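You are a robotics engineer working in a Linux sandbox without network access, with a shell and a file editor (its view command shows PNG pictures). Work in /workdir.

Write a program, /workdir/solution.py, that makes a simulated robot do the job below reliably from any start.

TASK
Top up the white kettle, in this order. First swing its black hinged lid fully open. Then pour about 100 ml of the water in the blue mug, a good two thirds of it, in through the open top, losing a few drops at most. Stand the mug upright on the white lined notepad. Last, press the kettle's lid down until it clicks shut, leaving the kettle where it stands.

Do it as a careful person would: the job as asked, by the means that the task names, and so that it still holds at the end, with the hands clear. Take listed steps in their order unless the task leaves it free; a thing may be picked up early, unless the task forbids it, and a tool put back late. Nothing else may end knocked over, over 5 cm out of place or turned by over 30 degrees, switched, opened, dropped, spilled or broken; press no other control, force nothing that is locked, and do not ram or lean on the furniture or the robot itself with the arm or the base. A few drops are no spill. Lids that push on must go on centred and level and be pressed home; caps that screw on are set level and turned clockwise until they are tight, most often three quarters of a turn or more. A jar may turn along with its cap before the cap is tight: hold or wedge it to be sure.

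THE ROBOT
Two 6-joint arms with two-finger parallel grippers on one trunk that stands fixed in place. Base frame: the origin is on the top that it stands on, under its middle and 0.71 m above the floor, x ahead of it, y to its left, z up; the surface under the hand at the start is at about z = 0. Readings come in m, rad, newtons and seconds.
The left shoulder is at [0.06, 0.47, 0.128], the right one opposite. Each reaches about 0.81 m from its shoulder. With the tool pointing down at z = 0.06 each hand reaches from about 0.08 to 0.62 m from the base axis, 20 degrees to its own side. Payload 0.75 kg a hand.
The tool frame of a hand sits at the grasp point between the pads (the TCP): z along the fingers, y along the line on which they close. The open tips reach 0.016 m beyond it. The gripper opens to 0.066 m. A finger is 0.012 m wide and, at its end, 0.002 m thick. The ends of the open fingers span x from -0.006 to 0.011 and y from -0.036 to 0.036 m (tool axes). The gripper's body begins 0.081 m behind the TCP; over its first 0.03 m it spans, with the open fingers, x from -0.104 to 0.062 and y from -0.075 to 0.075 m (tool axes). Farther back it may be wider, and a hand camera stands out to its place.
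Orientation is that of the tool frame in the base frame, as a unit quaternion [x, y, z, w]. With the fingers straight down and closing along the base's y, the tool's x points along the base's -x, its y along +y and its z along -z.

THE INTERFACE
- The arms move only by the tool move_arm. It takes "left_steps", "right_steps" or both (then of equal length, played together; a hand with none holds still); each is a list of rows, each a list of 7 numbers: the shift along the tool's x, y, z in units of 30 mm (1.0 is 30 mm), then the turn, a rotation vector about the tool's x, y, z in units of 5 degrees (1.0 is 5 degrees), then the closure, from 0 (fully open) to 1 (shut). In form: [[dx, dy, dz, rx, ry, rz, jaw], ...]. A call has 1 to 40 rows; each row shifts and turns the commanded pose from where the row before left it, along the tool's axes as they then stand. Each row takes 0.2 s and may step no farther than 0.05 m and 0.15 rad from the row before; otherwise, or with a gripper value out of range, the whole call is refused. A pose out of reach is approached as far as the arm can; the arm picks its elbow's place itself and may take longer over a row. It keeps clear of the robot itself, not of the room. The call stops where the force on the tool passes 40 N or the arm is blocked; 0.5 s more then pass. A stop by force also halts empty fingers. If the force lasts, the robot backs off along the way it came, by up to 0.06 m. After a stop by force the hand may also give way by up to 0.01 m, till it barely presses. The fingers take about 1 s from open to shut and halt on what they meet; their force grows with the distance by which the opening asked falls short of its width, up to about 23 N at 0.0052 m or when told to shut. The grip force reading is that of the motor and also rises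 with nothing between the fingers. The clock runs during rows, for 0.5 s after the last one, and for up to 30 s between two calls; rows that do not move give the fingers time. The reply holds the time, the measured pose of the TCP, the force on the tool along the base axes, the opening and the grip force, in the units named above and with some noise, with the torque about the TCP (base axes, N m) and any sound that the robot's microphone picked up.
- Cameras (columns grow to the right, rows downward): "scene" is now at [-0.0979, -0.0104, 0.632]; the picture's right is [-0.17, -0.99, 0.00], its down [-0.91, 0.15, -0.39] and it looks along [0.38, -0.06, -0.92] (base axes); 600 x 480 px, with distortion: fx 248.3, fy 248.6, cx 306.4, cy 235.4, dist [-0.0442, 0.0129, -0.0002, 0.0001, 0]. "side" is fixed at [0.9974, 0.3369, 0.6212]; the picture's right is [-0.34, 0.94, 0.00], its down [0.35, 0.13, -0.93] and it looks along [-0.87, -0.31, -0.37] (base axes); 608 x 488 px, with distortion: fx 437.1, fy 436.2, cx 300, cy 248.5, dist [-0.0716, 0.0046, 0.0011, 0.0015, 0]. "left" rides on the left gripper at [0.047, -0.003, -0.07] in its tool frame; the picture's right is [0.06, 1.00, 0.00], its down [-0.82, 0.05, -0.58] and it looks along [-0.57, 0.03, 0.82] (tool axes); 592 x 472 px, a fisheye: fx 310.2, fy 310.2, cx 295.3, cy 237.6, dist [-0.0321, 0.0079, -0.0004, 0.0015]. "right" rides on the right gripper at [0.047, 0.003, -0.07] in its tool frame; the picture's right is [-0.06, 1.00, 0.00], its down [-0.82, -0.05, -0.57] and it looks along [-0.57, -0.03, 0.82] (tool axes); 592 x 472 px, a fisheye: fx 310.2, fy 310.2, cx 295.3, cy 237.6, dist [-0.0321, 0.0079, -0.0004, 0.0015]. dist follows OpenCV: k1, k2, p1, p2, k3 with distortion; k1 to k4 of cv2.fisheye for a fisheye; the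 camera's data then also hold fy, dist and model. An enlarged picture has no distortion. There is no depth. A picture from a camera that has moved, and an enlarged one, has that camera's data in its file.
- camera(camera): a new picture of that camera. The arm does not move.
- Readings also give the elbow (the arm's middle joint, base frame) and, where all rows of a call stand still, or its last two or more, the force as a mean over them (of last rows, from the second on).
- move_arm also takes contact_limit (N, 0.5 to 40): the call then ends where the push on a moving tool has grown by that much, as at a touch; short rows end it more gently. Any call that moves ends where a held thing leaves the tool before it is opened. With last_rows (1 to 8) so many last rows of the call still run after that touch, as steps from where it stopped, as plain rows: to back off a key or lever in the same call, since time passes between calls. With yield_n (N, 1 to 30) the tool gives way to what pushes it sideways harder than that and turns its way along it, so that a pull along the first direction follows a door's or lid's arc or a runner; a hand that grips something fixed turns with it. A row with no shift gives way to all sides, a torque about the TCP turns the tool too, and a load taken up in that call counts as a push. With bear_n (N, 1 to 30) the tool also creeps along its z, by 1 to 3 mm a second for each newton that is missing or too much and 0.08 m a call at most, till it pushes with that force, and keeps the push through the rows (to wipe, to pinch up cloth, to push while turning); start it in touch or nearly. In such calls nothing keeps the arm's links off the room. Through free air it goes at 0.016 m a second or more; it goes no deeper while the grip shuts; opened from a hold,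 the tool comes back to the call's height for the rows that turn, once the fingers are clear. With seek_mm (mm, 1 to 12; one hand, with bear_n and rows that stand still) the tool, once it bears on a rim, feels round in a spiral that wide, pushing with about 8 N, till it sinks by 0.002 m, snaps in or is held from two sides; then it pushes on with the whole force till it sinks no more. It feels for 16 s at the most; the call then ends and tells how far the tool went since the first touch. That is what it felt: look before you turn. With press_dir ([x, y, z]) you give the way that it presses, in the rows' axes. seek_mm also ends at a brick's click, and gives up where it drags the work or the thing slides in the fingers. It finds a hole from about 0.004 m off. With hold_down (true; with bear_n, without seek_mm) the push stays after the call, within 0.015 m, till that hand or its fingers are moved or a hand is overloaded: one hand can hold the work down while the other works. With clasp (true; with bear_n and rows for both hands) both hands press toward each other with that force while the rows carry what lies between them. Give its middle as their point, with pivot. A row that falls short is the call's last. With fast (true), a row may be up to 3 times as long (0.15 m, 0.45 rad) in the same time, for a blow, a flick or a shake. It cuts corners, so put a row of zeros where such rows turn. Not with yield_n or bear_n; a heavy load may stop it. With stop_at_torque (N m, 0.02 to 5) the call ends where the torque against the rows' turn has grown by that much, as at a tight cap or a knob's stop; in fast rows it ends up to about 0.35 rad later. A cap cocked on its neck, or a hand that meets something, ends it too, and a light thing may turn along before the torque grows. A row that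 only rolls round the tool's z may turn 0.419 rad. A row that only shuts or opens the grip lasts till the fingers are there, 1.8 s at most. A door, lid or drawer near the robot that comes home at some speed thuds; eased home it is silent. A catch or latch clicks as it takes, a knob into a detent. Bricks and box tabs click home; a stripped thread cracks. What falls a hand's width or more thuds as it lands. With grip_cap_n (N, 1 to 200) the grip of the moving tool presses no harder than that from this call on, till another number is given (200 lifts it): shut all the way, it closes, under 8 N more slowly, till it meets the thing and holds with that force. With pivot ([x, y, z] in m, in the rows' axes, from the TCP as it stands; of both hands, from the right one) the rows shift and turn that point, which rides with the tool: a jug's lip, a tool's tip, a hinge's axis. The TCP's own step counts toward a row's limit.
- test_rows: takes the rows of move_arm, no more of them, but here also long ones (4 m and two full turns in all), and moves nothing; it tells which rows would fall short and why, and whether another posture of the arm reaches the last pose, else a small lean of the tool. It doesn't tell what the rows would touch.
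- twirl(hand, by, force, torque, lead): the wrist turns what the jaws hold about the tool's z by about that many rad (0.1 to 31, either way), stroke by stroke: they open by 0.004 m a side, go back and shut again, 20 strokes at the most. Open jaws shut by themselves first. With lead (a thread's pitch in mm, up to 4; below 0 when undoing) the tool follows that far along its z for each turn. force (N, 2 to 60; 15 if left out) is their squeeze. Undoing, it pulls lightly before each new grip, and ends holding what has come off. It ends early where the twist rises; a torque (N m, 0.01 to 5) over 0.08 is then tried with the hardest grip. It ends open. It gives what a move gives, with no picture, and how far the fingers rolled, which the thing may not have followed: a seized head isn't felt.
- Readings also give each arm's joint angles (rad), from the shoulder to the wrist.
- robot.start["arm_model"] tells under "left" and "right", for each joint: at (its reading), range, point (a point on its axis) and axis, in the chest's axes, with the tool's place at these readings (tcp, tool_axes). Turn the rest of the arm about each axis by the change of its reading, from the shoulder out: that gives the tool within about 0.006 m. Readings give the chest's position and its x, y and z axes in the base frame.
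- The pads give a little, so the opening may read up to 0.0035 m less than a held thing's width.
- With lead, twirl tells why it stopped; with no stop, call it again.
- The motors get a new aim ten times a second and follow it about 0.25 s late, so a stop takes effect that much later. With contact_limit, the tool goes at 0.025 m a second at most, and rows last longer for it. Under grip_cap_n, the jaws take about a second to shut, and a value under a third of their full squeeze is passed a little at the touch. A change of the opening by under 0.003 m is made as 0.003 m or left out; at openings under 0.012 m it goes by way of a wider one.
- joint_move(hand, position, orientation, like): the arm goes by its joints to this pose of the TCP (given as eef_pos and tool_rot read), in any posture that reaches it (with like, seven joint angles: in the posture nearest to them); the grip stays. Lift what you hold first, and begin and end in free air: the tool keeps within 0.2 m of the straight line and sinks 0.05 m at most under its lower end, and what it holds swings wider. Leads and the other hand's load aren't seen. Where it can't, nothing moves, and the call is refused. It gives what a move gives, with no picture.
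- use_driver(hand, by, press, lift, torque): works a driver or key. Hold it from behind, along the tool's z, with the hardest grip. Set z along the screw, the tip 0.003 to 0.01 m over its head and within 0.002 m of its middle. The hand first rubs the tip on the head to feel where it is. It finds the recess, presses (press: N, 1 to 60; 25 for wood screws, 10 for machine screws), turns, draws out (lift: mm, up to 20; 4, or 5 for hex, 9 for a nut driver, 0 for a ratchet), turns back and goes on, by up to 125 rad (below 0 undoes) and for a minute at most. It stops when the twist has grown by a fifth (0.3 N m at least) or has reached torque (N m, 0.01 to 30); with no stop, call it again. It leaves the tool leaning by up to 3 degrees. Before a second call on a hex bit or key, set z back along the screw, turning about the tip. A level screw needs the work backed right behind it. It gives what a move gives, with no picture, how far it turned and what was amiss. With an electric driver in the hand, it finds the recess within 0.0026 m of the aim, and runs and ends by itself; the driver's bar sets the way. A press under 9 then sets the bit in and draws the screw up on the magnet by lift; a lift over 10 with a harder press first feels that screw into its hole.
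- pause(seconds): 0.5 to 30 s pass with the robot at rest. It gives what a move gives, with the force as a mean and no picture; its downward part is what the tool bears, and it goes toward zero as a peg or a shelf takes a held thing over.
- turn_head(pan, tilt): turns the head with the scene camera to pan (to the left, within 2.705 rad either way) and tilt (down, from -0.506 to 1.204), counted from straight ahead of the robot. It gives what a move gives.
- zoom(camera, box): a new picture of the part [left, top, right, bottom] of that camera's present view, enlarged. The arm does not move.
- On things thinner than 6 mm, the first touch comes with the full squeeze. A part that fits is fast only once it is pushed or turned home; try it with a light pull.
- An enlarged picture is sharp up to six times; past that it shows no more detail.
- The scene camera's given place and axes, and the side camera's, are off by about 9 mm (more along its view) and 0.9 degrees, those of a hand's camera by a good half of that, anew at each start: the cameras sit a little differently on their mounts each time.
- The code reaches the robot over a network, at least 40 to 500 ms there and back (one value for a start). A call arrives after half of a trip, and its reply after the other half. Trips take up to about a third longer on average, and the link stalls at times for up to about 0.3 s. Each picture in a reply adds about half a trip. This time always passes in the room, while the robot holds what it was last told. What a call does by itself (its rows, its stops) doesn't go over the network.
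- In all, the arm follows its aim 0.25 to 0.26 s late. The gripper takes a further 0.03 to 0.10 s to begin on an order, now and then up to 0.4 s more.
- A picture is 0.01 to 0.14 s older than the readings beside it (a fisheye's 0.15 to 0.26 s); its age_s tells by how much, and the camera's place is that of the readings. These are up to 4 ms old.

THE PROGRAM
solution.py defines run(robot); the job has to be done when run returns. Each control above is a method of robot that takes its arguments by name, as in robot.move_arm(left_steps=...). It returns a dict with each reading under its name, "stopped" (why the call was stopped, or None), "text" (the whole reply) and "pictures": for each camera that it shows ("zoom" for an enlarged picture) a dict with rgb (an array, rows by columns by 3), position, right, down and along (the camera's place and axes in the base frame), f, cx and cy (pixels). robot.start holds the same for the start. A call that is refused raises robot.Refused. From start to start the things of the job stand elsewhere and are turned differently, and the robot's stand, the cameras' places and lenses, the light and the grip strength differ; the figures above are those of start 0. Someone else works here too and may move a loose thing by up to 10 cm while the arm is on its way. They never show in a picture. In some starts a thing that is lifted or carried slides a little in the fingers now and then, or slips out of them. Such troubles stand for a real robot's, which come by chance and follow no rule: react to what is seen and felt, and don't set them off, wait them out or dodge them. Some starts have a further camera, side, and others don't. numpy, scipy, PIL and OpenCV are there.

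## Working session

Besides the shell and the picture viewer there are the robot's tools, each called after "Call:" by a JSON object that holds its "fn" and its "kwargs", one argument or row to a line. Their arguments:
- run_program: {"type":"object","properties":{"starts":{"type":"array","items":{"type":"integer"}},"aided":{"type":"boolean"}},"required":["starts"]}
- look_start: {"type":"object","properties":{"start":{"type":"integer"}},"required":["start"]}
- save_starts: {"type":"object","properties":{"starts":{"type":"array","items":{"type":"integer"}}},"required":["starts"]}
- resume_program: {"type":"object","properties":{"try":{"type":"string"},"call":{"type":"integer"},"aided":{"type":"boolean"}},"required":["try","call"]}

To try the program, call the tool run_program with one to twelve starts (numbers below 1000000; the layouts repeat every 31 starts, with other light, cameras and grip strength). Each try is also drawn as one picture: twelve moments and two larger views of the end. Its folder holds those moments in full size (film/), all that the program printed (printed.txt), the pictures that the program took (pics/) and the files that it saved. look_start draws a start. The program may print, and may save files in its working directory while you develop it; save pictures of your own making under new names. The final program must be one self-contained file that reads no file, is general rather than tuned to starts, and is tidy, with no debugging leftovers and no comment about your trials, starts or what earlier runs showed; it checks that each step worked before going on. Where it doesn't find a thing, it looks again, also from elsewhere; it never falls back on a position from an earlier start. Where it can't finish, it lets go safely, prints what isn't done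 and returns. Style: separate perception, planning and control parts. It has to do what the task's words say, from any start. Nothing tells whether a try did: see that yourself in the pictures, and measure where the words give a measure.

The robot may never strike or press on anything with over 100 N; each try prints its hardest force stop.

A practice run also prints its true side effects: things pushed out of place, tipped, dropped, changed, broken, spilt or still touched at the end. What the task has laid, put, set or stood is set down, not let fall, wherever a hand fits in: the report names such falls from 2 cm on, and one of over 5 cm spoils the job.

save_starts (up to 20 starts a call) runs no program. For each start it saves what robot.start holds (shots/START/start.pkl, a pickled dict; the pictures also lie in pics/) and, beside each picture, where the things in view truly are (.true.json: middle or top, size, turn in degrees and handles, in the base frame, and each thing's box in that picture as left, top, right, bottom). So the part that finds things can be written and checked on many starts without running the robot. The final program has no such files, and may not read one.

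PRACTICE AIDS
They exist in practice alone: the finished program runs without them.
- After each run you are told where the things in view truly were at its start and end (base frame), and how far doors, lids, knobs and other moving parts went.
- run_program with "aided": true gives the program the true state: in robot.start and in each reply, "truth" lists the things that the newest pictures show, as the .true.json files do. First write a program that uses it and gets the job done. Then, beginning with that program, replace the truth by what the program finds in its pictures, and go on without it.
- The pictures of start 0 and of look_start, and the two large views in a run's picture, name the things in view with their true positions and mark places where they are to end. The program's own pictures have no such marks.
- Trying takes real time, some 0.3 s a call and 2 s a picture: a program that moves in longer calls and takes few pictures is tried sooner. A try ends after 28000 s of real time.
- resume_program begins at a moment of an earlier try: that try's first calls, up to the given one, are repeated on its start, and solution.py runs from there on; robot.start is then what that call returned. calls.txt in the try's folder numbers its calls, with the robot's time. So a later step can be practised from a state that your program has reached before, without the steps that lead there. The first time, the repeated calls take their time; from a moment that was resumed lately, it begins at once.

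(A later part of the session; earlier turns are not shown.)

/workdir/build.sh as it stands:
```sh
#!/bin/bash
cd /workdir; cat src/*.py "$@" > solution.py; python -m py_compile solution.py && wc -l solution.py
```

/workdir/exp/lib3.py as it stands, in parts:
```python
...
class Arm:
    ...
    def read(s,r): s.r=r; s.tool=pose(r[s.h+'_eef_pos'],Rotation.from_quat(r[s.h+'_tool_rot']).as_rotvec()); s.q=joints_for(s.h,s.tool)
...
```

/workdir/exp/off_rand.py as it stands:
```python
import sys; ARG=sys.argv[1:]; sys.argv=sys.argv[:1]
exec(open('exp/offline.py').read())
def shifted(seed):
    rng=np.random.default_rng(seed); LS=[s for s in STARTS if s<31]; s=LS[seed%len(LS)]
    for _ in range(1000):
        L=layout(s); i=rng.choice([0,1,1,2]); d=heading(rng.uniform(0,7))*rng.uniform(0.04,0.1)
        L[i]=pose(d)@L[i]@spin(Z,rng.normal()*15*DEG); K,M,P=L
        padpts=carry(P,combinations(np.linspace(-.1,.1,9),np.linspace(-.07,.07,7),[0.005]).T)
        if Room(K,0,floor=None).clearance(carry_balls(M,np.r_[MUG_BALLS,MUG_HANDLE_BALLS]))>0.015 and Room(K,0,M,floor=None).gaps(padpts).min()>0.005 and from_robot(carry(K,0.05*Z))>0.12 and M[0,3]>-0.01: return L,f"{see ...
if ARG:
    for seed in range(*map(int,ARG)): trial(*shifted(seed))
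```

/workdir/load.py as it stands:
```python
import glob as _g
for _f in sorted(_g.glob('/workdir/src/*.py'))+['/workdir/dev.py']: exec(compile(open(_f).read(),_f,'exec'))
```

```bash
cd /workdir; cat exp/offline.py; (time python exp/t_haven.py 0 after > /tmp/h0.txt 2>&1 &  time python exp/t_haven.py 1 after > /tmp/h1.txt 2>&1; wait); cut -c1-250 /tmp/h0.txt /tmp/h1.txt
```

```text
"""The job's planning against an ideal robot and perfect sight."""
exec(open('load.py').read())
import sys
class FakeSurvey(Survey):
    def __init__(s,K,M,P):
        s.slots,s.anchors={},{}; s.state,s.jitter,s.doubt=np.zeros(0),np.zeros(0),np.zeros((0,0))
        s.read={h:REST.copy() for h in HANDS}; s.gap={h:OPEN for h in HANDS}; s.holder,s.lid,s.clicked=None,0.0,False; s.mounts={}
        for h,y in zip(HANDS,(-1,1)):
            for k,n in (('joints',6),('stand',3),('mount',6)): s.forget((h,k),np.full(n,1e-3),np.full(n,1e-3))
            ax=np.stack([unit(np.array([-0.06*y,1,0])),unit(np.array([-0.82,-0.05*y,-0.575])),unit(np.array([-0.57,-0.03*y,0.82]))],1)
            s.mounts[h]=pose([0.047,0.003*y,-0.07],Rotation.from_matrix(ax).as_rotvec())
        for n,p in (('kettle',K),('mug',M),('pad',P)): s.put(n,p,on_table(0.001,1))
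    def observe(s,*a): return True
    def find(s,*a): return True
    def mask(s,*a): pass
class FakeArm(Arm):
    def move(s,way,pace,touching=False):
        J=between(np.r_[[s.joints],np.reshape(way,(-1,6))],20); T=tool_at(s.shoulder,J); JOB.rows+=len(paced(T,pace))+3
        if s.holds_mug:
            h=(paced(T,pace)@inverse(s.survey.grip()))[:,2,3]; JOB.high+=0.2*(h>0.06).sum(); JOB.low+=0.2*(h<=0.06).sum()
        JOB.free=min(JOB.free,freedom(J).min())
        if pace in (BRISK,CARRYING): JOB.vias=max(JOB.vias,len(np.reshape(way,(-1,6)))-1)
        if s.holds_mug and touching and (T[-1]@inverse(s.survey.grip()))[2,3]<0.0: return
        s.survey.read[s.hand]=J[-1]
        if touching and not s.holds_mug and s.survey.lid==0 and JOB.poured: s.survey.clicked=True
    def send(s,*a,**k): pass
    def set_fingers(s,gap,force=200):
        s.gap=gap; s.survey.gap[s.hand]=gap or (0.023 if force==12 else 0.005); return s.survey.gap[s.hand]
class FakeEyes:
    def look(s,*a): return None
    close_up=aim_head=look
class FakeJob(Job):
    def __init__(s,K,M,P):
        global JOB; JOB=s; s.rows=0; s.free=9; s.vias=0; s.poured=False; s.picks=0; s.note=''
        s.survey=FakeSurvey(K,M,P); s.eyes=FakeEyes(); s.arms={h:FakeArm(None,s.survey,h) for h in HANDS}
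        s.vantages={h:[] for h in HANDS}; s.ways_out={}; s.water_at_first=s.water=WANTED/SHARE; s.tipped_to=None; s.poured_from=False; s.table=Table(); s.missed=set(); s.awkward=[]; s.grips=PLUMB_GRIPS; s.high=0; s.low=0
    def map_table(s):
        t=s.table; P=t.POINTS; K=s.survey.place('kettle'); eye=np.array([-0.098,-0.01,0.632])
        b=~((P[...,1]>0.22)&(P[...,0]>0.2)|(P[...,1]<-0.44)|(radius_of(P-[0.45,-0.17,0])<0.05)|(radius_of(P-[0.38,-0.33,0])<0.02)|(from_robot(P+0.01*Z)<0.005)|(radius_of(P-SHOULDER['right'])<0.11))
        for z in np.linspace(0,0.2,6):
            l=carry(inverse(K),P+(eye-P)*z/eye[2]); b&=np.minimum(np.minimum(from_kettle_body(l),from_kettle_handle(l)),from_kettle_switch(l))>0.012
        b|=(np.abs(carry(inverse(s.survey.place('pad')),P)[...,:2])<PAD_SIZE[:2]/2+0.015).all(-1)
        if not s.survey.holder: b|=from_mug(carry(inverse(s.survey.place('mug')),P+0.04*Z))<0.022
        t.bare=b; t.margins=t.CELL*distance_transform_edt(np.pad(b,1))[1:-1,1:-1]
    def see_lid(s,*v): return True
    def check_grip(s,arm): return None
    def tip(s,arm,pour,t):
        s.note+=f' pour{arm.hand[0]}{s.pour_plan(arm,s.survey.grip())[0]:.1f}'; Job.tip(s,arm,pour,t); s.poured=True
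    def take_mug(s,*a): s.picks+=1; Job.take_mug(s,*a); s.note+=' LEAN'*bool(tilt_of(s.grip_taken@PLUMB)>0.1)
    def swing_lid(s,arm,sw,a): s.note+=f' lid{arm.hand[0]}({sw.turn/DEG:.0f},{sw.shut_lean/DEG:.0f},{sw.open_lean/DEG:.0f})'; Job.swing_lid(s,arm,sw,a)
water_seen=lambda *a: 36 if JOB.poured else 136
def layout(s):
    T=shot_truth(s); return [kettle_truth(T),standing(mug_truth(T['mug'])),pad_truth(T['scribble pad'])]
def trial(L,tag):
    j=FakeJob(*L); t=time.process_time(); res='ok'
    for st in (j.open_lid,j.pour_water,j.stand_mug,j.shut_lid,j.clear_away):
        try:
            import io,contextlib
            with contextlib.redirect_stdout(io.StringIO()): st()
        except Hitch as h: res=f'FAIL {st.__name__}: {h}'; break
    print(tag,res,f'picks {j.picks} t{j.rows*0.2:.0f} high {j.high:.0f} low {j.low:.0f} free {j.free:.2f} vias {j.vias} cpu {time.process_time()-t:.0f}',j.note,flush=True); return j
if __name__=='__main__' and len(sys.argv)>1:
    part=int(sys.argv[1])
    for s in [s for s in STARTS if s<31][part::2]: trial(layout(s),s)
Traceback (most recent call last):
  File "/workdir/src/h_job.py", line 301, in bring_over
    self.carry_mug(arm, joints_for(arm.shoulder, hover(stand, self.table) @ self.survey.grip()), least_hold)
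    ~~~~~~~~~~~~~~^^^^^^^^^^^^^^^^^^^^^^^^^^^^^^^^^^^^^^^^^^^^^^^^^^^^^^^^^^^^^^^^^^^^^^^^^^^^^^^^^^^^^^^^^^
  File "/workdir/src/h_job.py", line 292, in carry_mug
    self.check_hold(arm, least_hold)
    ~~~~~~~~~~~~~~~^^^^^^^^^^^^^^^^^
  File "/workdir/exp/t_haven.py", line 21, in ch
    _ch(s,arm,least)
    ~~~^^^^^^^^^^^^^
  File "/workdir/src/h_job.py", line 256, in check_hold
    raise Hitch("the mug has slid too far in the fingers")
Hitch: the mug has slid too far in the fingers

During handling of the above exception, another exception occurred:

Traceback (most recent call last):
  File "/workdir/exp/t_haven.py", line 33, in <module>
    for s in [s for s in STARTS if s<31][int(ARG2[0])::2]: trial(layout(s),s)
                                                           ~~~~~^^^^^^^^^^^^^
  File "<string>", line 59, in trial
  File "/workdir/exp/t_haven.py", line 26, in g
    try: f(s)
         ~^^^
  File "/workdir/src/h_job.py", line 544, in stand_mug
    self.set_down(arm, lambda: survey.place("pad") @ on_pad, lambda: self.confirm("pad", "scene", arm.hand))
    ~~~~~~~~~~~~~^^^^^^^^^^^^^^^^^^^^^^^^^^^^^^^^^^^^^^^^^^^^^^^^^^^^^^^^^^^^^^^^^^^^^^^^^^^^^^^^^^^^^^^^^^^
  File "/workdir/src/h_job.py", line 320, in set_down
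    self.bring_over(arm, stand(), PASSABLE)
    ~~~~~~~~~~~~~~~^^^^^^^^^^^^^^^^^^^^^^^^
  File "/workdir/src/h_job.py", line 302, in bring_over
    except self.mishaps:
           ^^^^^^^^^^^^
AttributeError: 'FakeJob' object has no attribute 'mishaps'
Traceback (most recent call last):
  File "/workdir/src/h_job.py", line 301, in bring_over
    self.carry_mug(arm, joints_for(arm.shoulder, hover(stand, self.table) @ self.survey.grip()), least_hold)
    ~~~~~~~~~~~~~~^^^^^^^^^^^^^^^^^^^^^^^^^^^^^^^^^^^^^^^^^^^^^^^^^^^^^^^^^^^^^^^^^^^^^^^^^^^^^^^^^^^^^^^^^^
  File "/workdir/src/h_job.py", line 292, in carry_mug
    self.check_hold(arm, least_hold)
    ~~~~~~~~~~~~~~~^^^^^^^^^^^^^^^^^
  File "/workdir/exp/t_haven.py", line 21, in ch
    _ch(s,arm,least)
    ~~~^^^^^^^^^^^^^
  File "/workdir/src/h_job.py", line 256, in check_hold
    raise Hitch("the mug has slid too far in the fingers")
Hitch: the mug has slid too far in the fingers

During handling of the above exception, another exception occurred:

Traceback (most recent call last):
  File "/workdir/exp/t_haven.py", line 33, in <module>
    for s in [s for s in STARTS if s<31][int(ARG2[0])::2]: trial(layout(s),s)
                                                           ~~~~~^^^^^^^^^^^^^
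  File "<string>", line 59, in trial
  File "/workdir/exp/t_haven.py", line 26, in g
    try: f(s)
         ~^^^
  File "/workdir/src/h_job.py", line 541, in stand_mug
    arm = self.fetch_mug(rate, lambda arm: None)
  File "/workdir/src/h_job.py", line 429, in fetch_mug
    self.pass_mug(self.arms[survey.holder or HANDS[hand == "left"]], arm, lambda: rates[hand])
    ~~~~~~~~~~~~~^^^^^^^^^^^^^^^^^^^^^^^^^^^^^^^^^^^^^^^^^^^^^^^^^^^^^^^^^^^^^^^^^^^^^^^^^^^^^
  File "/workdir/src/h_job.py", line 409, in pass_mug
    self.set_down(giver, lambda: stands[np.argmax(score)])
    ~~~~~~~~~~~~~^^^^^^^^^^^^^^^^^^^^^^^^^^^^^^^^^^^^^^^^^
  File "/workdir/src/h_job.py", line 320, in set_down
    self.bring_over(arm, stand(), PASSABLE)
    ~~~~~~~~~~~~~~~^^^^^^^^^^^^^^^^^^^^^^^^
  File "/workdir/src/h_job.py", line 302, in bring_over
    except self.mishaps:
           ^^^^^^^^^^^^
AttributeError: 'FakeJob' object has no attribute 'mishaps'
real	0m8.081s
user	0m7.857s
sys	0m0.128s

real	0m9.591s
user	0m17.203s
sys	0m0.302s
```

```bash
cd /workdir; python - <<'E'
p='src/h_job.py'; s=open(p).read()
old='''        except self.mishaps:
            if arm.holds_mug:'''
new='''        except Hitch:
            if arm.holds_mug:'''
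assert old in s; s=s.replace(old,new)
open(p,'w').write(s)
E
export OMP_NUM_THREADS=1 OPENBLAS_NUM_THREADS=1; (time python exp/t_haven.py 0 after > /tmp/h0.txt 2>&1 &  time python exp/t_haven.py 1 after > /tmp/h1.txt 2>&1; wait); cat /tmp/h0.txt /tmp/h1.txt | sed -E 's/ lid[lr]\([^)]*\)//g' | cut -c1-200
```

```text
0 ok picks 1 t107 high 16 low 6 free 0.29 vias 1 cpu 8  pourr3.4 [-70] REF(z22 d0 turn0 high0.0 cpu0.0)
2 ok picks 4 t212 high 24 low 49 free 0.12 vias 4 cpu 9  [246] pourl3.1 [423] REF(z12 d0 turn0 high0.0 cpu0.1) [246] [-70]
5 ok picks 1 t130 high 20 low 13 free 0.08 vias 4 cpu 5  pourr2.2 [-70] REF(z22 d0 turn0 high0.0 cpu0.0)
7 ok picks 1 t125 high 17 low 14 free 0.13 vias 2 cpu 7  pourr3.2 [-70] REF(z22 d0 turn0 high0.0 cpu0.0)
10 ok picks 1 t116 high 26 low 7 free 0.20 vias 4 cpu 9  pourr3.5 [-70] REF(z22 d0 turn0 high0.0 cpu0.0)
12 ok picks 1 t121 high 22 low 9 free 0.13 vias 5 cpu 6  pourr3.4 [-70] REF(z22 d0 turn0 high0.0 cpu0.0)
14 ok picks 4 t217 high 28 low 32 free 0.11 vias 4 cpu 11  [147] pourl3.4 [314] REF(z12 d0 turn0 high0.0 cpu0.0) [219] [-70]
16 ok picks 4 t214 high 27 low 33 free 0.05 vias 3 cpu 12  [149] pourl3.4 [424] REF(z12 d0 turn0 high0.0 cpu0.0) [131] [-70]
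18 ok picks 1 t125 high 15 low 15 free 0.08 vias 2 cpu 7  pourr3.2 [-70] REF(z22 d0 turn0 high0.0 cpu0.0)
20 ok picks 1 t119 high 17 low 10 free 0.30 vias 1 cpu 6  pourr3.2 [-70] REF(z22 d0 turn0 high0.0 cpu0.0)
22 ok picks 1 t111 high 17 low 11 free 0.29 vias 2 cpu 9  pourr3.4 [-70] REF(z22 d0 turn0 high0.0 cpu0.0)
24 ok picks 1 t123 high 15 low 14 free 0.00 vias 2 cpu 6  pourr3.2 [-70] REF(z22 d0 turn0 high0.0 cpu0.0)
26 ok picks 4 t202 high 23 low 38 free 0.11 vias 3 cpu 10  [189] pourl3.3 [403] REF(z12 d0 turn0 high0.0 cpu0.0) [189] [-70]
28 ok picks 4 t214 high 32 low 40 free 0.10 vias 5 cpu 13  [213] pourl3.5 [494] REF(z12 d0 turn0 high0.0 cpu0.0) [226] [-70]
1 ok picks 4 t205 high 26 low 40 free 0.12 vias 3 cpu 12  [173] pourl3.4 [331] REF(z12 d0 turn0 high0.0 cpu0.1) [221] [-70]
4 ok picks 1 t115 high 21 low 13 free 0.14 vias 3 cpu 8  pourr3.5 [-70] REF(z22 d0 turn0 high0.0 cpu0.0)
6 ok picks 1 t111 high 14 low 15 free 0.18 vias 2 cpu 4  pourr2.6 [-70] REF(z22 d0 turn0 high0.0 cpu0.0)
9 ok picks 4 t197 high 20 low 31 free 0.18 vias 2 cpu 7  [224] pourl2.9 [326] REF(z12 d0 turn0 high0.0 cpu0.1) [228] [-70]
11 ok picks 1 t108 high 16 low 8 free 0.28 vias 2 cpu 6  pourr3.4 [-70] REF(z22 d0 turn0 high0.0 cpu0.0)
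13 ok picks 1 t104 high 19 low 12 free 0.21 vias 4 cpu 6  pourr3.1 [-70] REF(z22 d0 turn0 high0.0 cpu0.0)
15 ok picks 3 t162 high 15 low 24 free 0.18 vias 2 cpu 10  pourl3.4 [307] REF(z12 d0 turn0 high0.0 cpu0.0) [206] [-70]
17 ok picks 1 t123 high 18 low 9 free 0.13 vias 2 cpu 5  pourr2.6 [-70] REF(z22 d0 turn0 high0.0 cpu0.0)
19 ok picks 4 t200 high 24 low 31 free 0.18 vias 5 cpu 10  [183] pourl3.4 [468] REF(z12 d0 turn0 high0.0 cpu0.1) [227] [-70]
21 ok picks 3 t160 high 15 low 23 free 0.10 vias 1 cpu 9  [165] pourl3.4 [192] REF(z12 d0 turn0 high0.0 cpu0.1) [-70]
23 ok picks 1 t99 high 18 low 7 free 0.12 vias 2 cpu 6  pourr3.0 [-70] REF(z22 d0 turn0 high0.0 cpu0.0)
25 ok picks 1 t125 high 16 low 9 free 0.21 vias 1 cpu 7  pourr3.4 [-70] REF(z22 d0 turn0 high0.0 cpu0.0)
27 ok picks 1 t111 high 21 low 13 free 0.09 vias 2 cpu 7  pourr3.2 [-70] REF(z22 d0 turn0 high0.0 cpu0.0)
30 ok picks 1 t121 high 20 low 9 free 0.10 vias 3 cpu 7  pourr3.2 [-70] REF(z22 d0 turn0 high0.0 cpu0.0)
real	1m44.596s
user	1m42.810s
sys	0m0.718s

real	2m0.688s
user	1m57.844s
sys	0m1.694s
```

```bash
cd /workdir; export OMP_NUM_THREADS=1 OPENBLAS_NUM_THREADS=1; for m in rise kettle; do (python exp/t_haven.py 0 $m > /tmp/h0.txt 2>&1 &  python exp/t_haven.py 1 $m > /tmp/h1.txt 2>&1; wait); echo $m; cat /tmp/h0.txt /tmp/h1.txt | awk '{print $2}' | sort | uniq -c;  cat /tmp/h0.txt /tmp/h1.txt | grep -o 'REF([^)]*)' | sed -E 's/ cpu.*//' | tr '\n' ' '; echo; done; awk 'length>120{print FILENAME": "FNR}' src/*.py; ./build.sh; python -m pyflakes solution.py 2>&1 | head
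```

```text
rise
     28 ok
REF(z14 d0 turn0 high0.0 REF(z14 d0 turn0 high0.0 REF(z14 d95 turn0 high0.0 REF(z14 d0 turn0 high0.0 REF(z14 d0 turn0 high0.0 REF(z14 d15 turn0 high0.0 REF(z14 d148 turn0 high0.0 REF(z14 d106 turn0 high0.0 REF(z14 d0 turn0 high0.0 REF(z14 d67 turn0 high0.0 REF(z14 d0 turn0 high0.0 REF(z14 d0 turn0 high0.0 REF(z14 d0 turn0 high0.0 REF(z14 d0 turn0 high0.0 REF(z14 d0 turn0 high0.0 REF(z14 d15 turn0 high0.0 REF(z14 d15 turn0 high0.0 REF(z22 d15 turn0 high0.0 REF(z14 d45 turn0 high0.0 REF(z14 d106 turn0 high0.0 REF(z14 d30 turn0 high0.0 REF(z14 d90 turn0 high0.0 
kettle
     28 ok
REF(z239 d295 turn11 high3.6 REF(z239 d395 turn25 high9.4 REF(z254 d285 turn12 high5.6 REF(z234 d128 turn0 high9.8 REF(z249 d365 turn44 high8.8 REF(z239 d313 turn41 high4.6 REF(z249 d352 turn38 high11.8 REF(z239 d369 turn18 high7.6 REF(z234 d305 turn12 high4.2 REF(z234 d314 turn2 high4.0 REF(z239 d182 turn0 high3.8 REF(z234 d150 turn0 high4.4 REF(z239 d388 turn21 high7.6 REF(z234 d385 turn46 high9.6 REF(z254 d389 turn20 high6.0 REF(z249 d396 turn14 high6.6 REF(z249 d64 turn0 high2.6 REF(z234 d190 turn0 high4.8 REF(z239 d334 turn1 high5.6 REF(z239 d337 turn11 high5.0 REF(z239 d64 turn0 high2.6 REF(z254 d314 turn7 high6.8 REF(z254 d392 turn15 high6.8 REF(z239 d54 turn0 high2.8 REF(z239 d411 turn27 high5.2 REF(z254 d322 turn4 high4.6 REF(z249 d368 turn41 high5.2 REF(z234 d406 turn34 high6.2 
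2023 solution.py
python3.13: No module named pyflakes
```

```bash
cd /workdir; cp solution.py cand_047.py; rm -rf src_bak_047; cp -r src src_bak_047; grep -n "devhook\|_LOG\|truth" solution.py | head; ls runs | tail -5
```

```text
426:    doubt is the covariance of the step from the guess to the truth."""
044_start24
044_start28
044_start4
044_start5
046_start4
```

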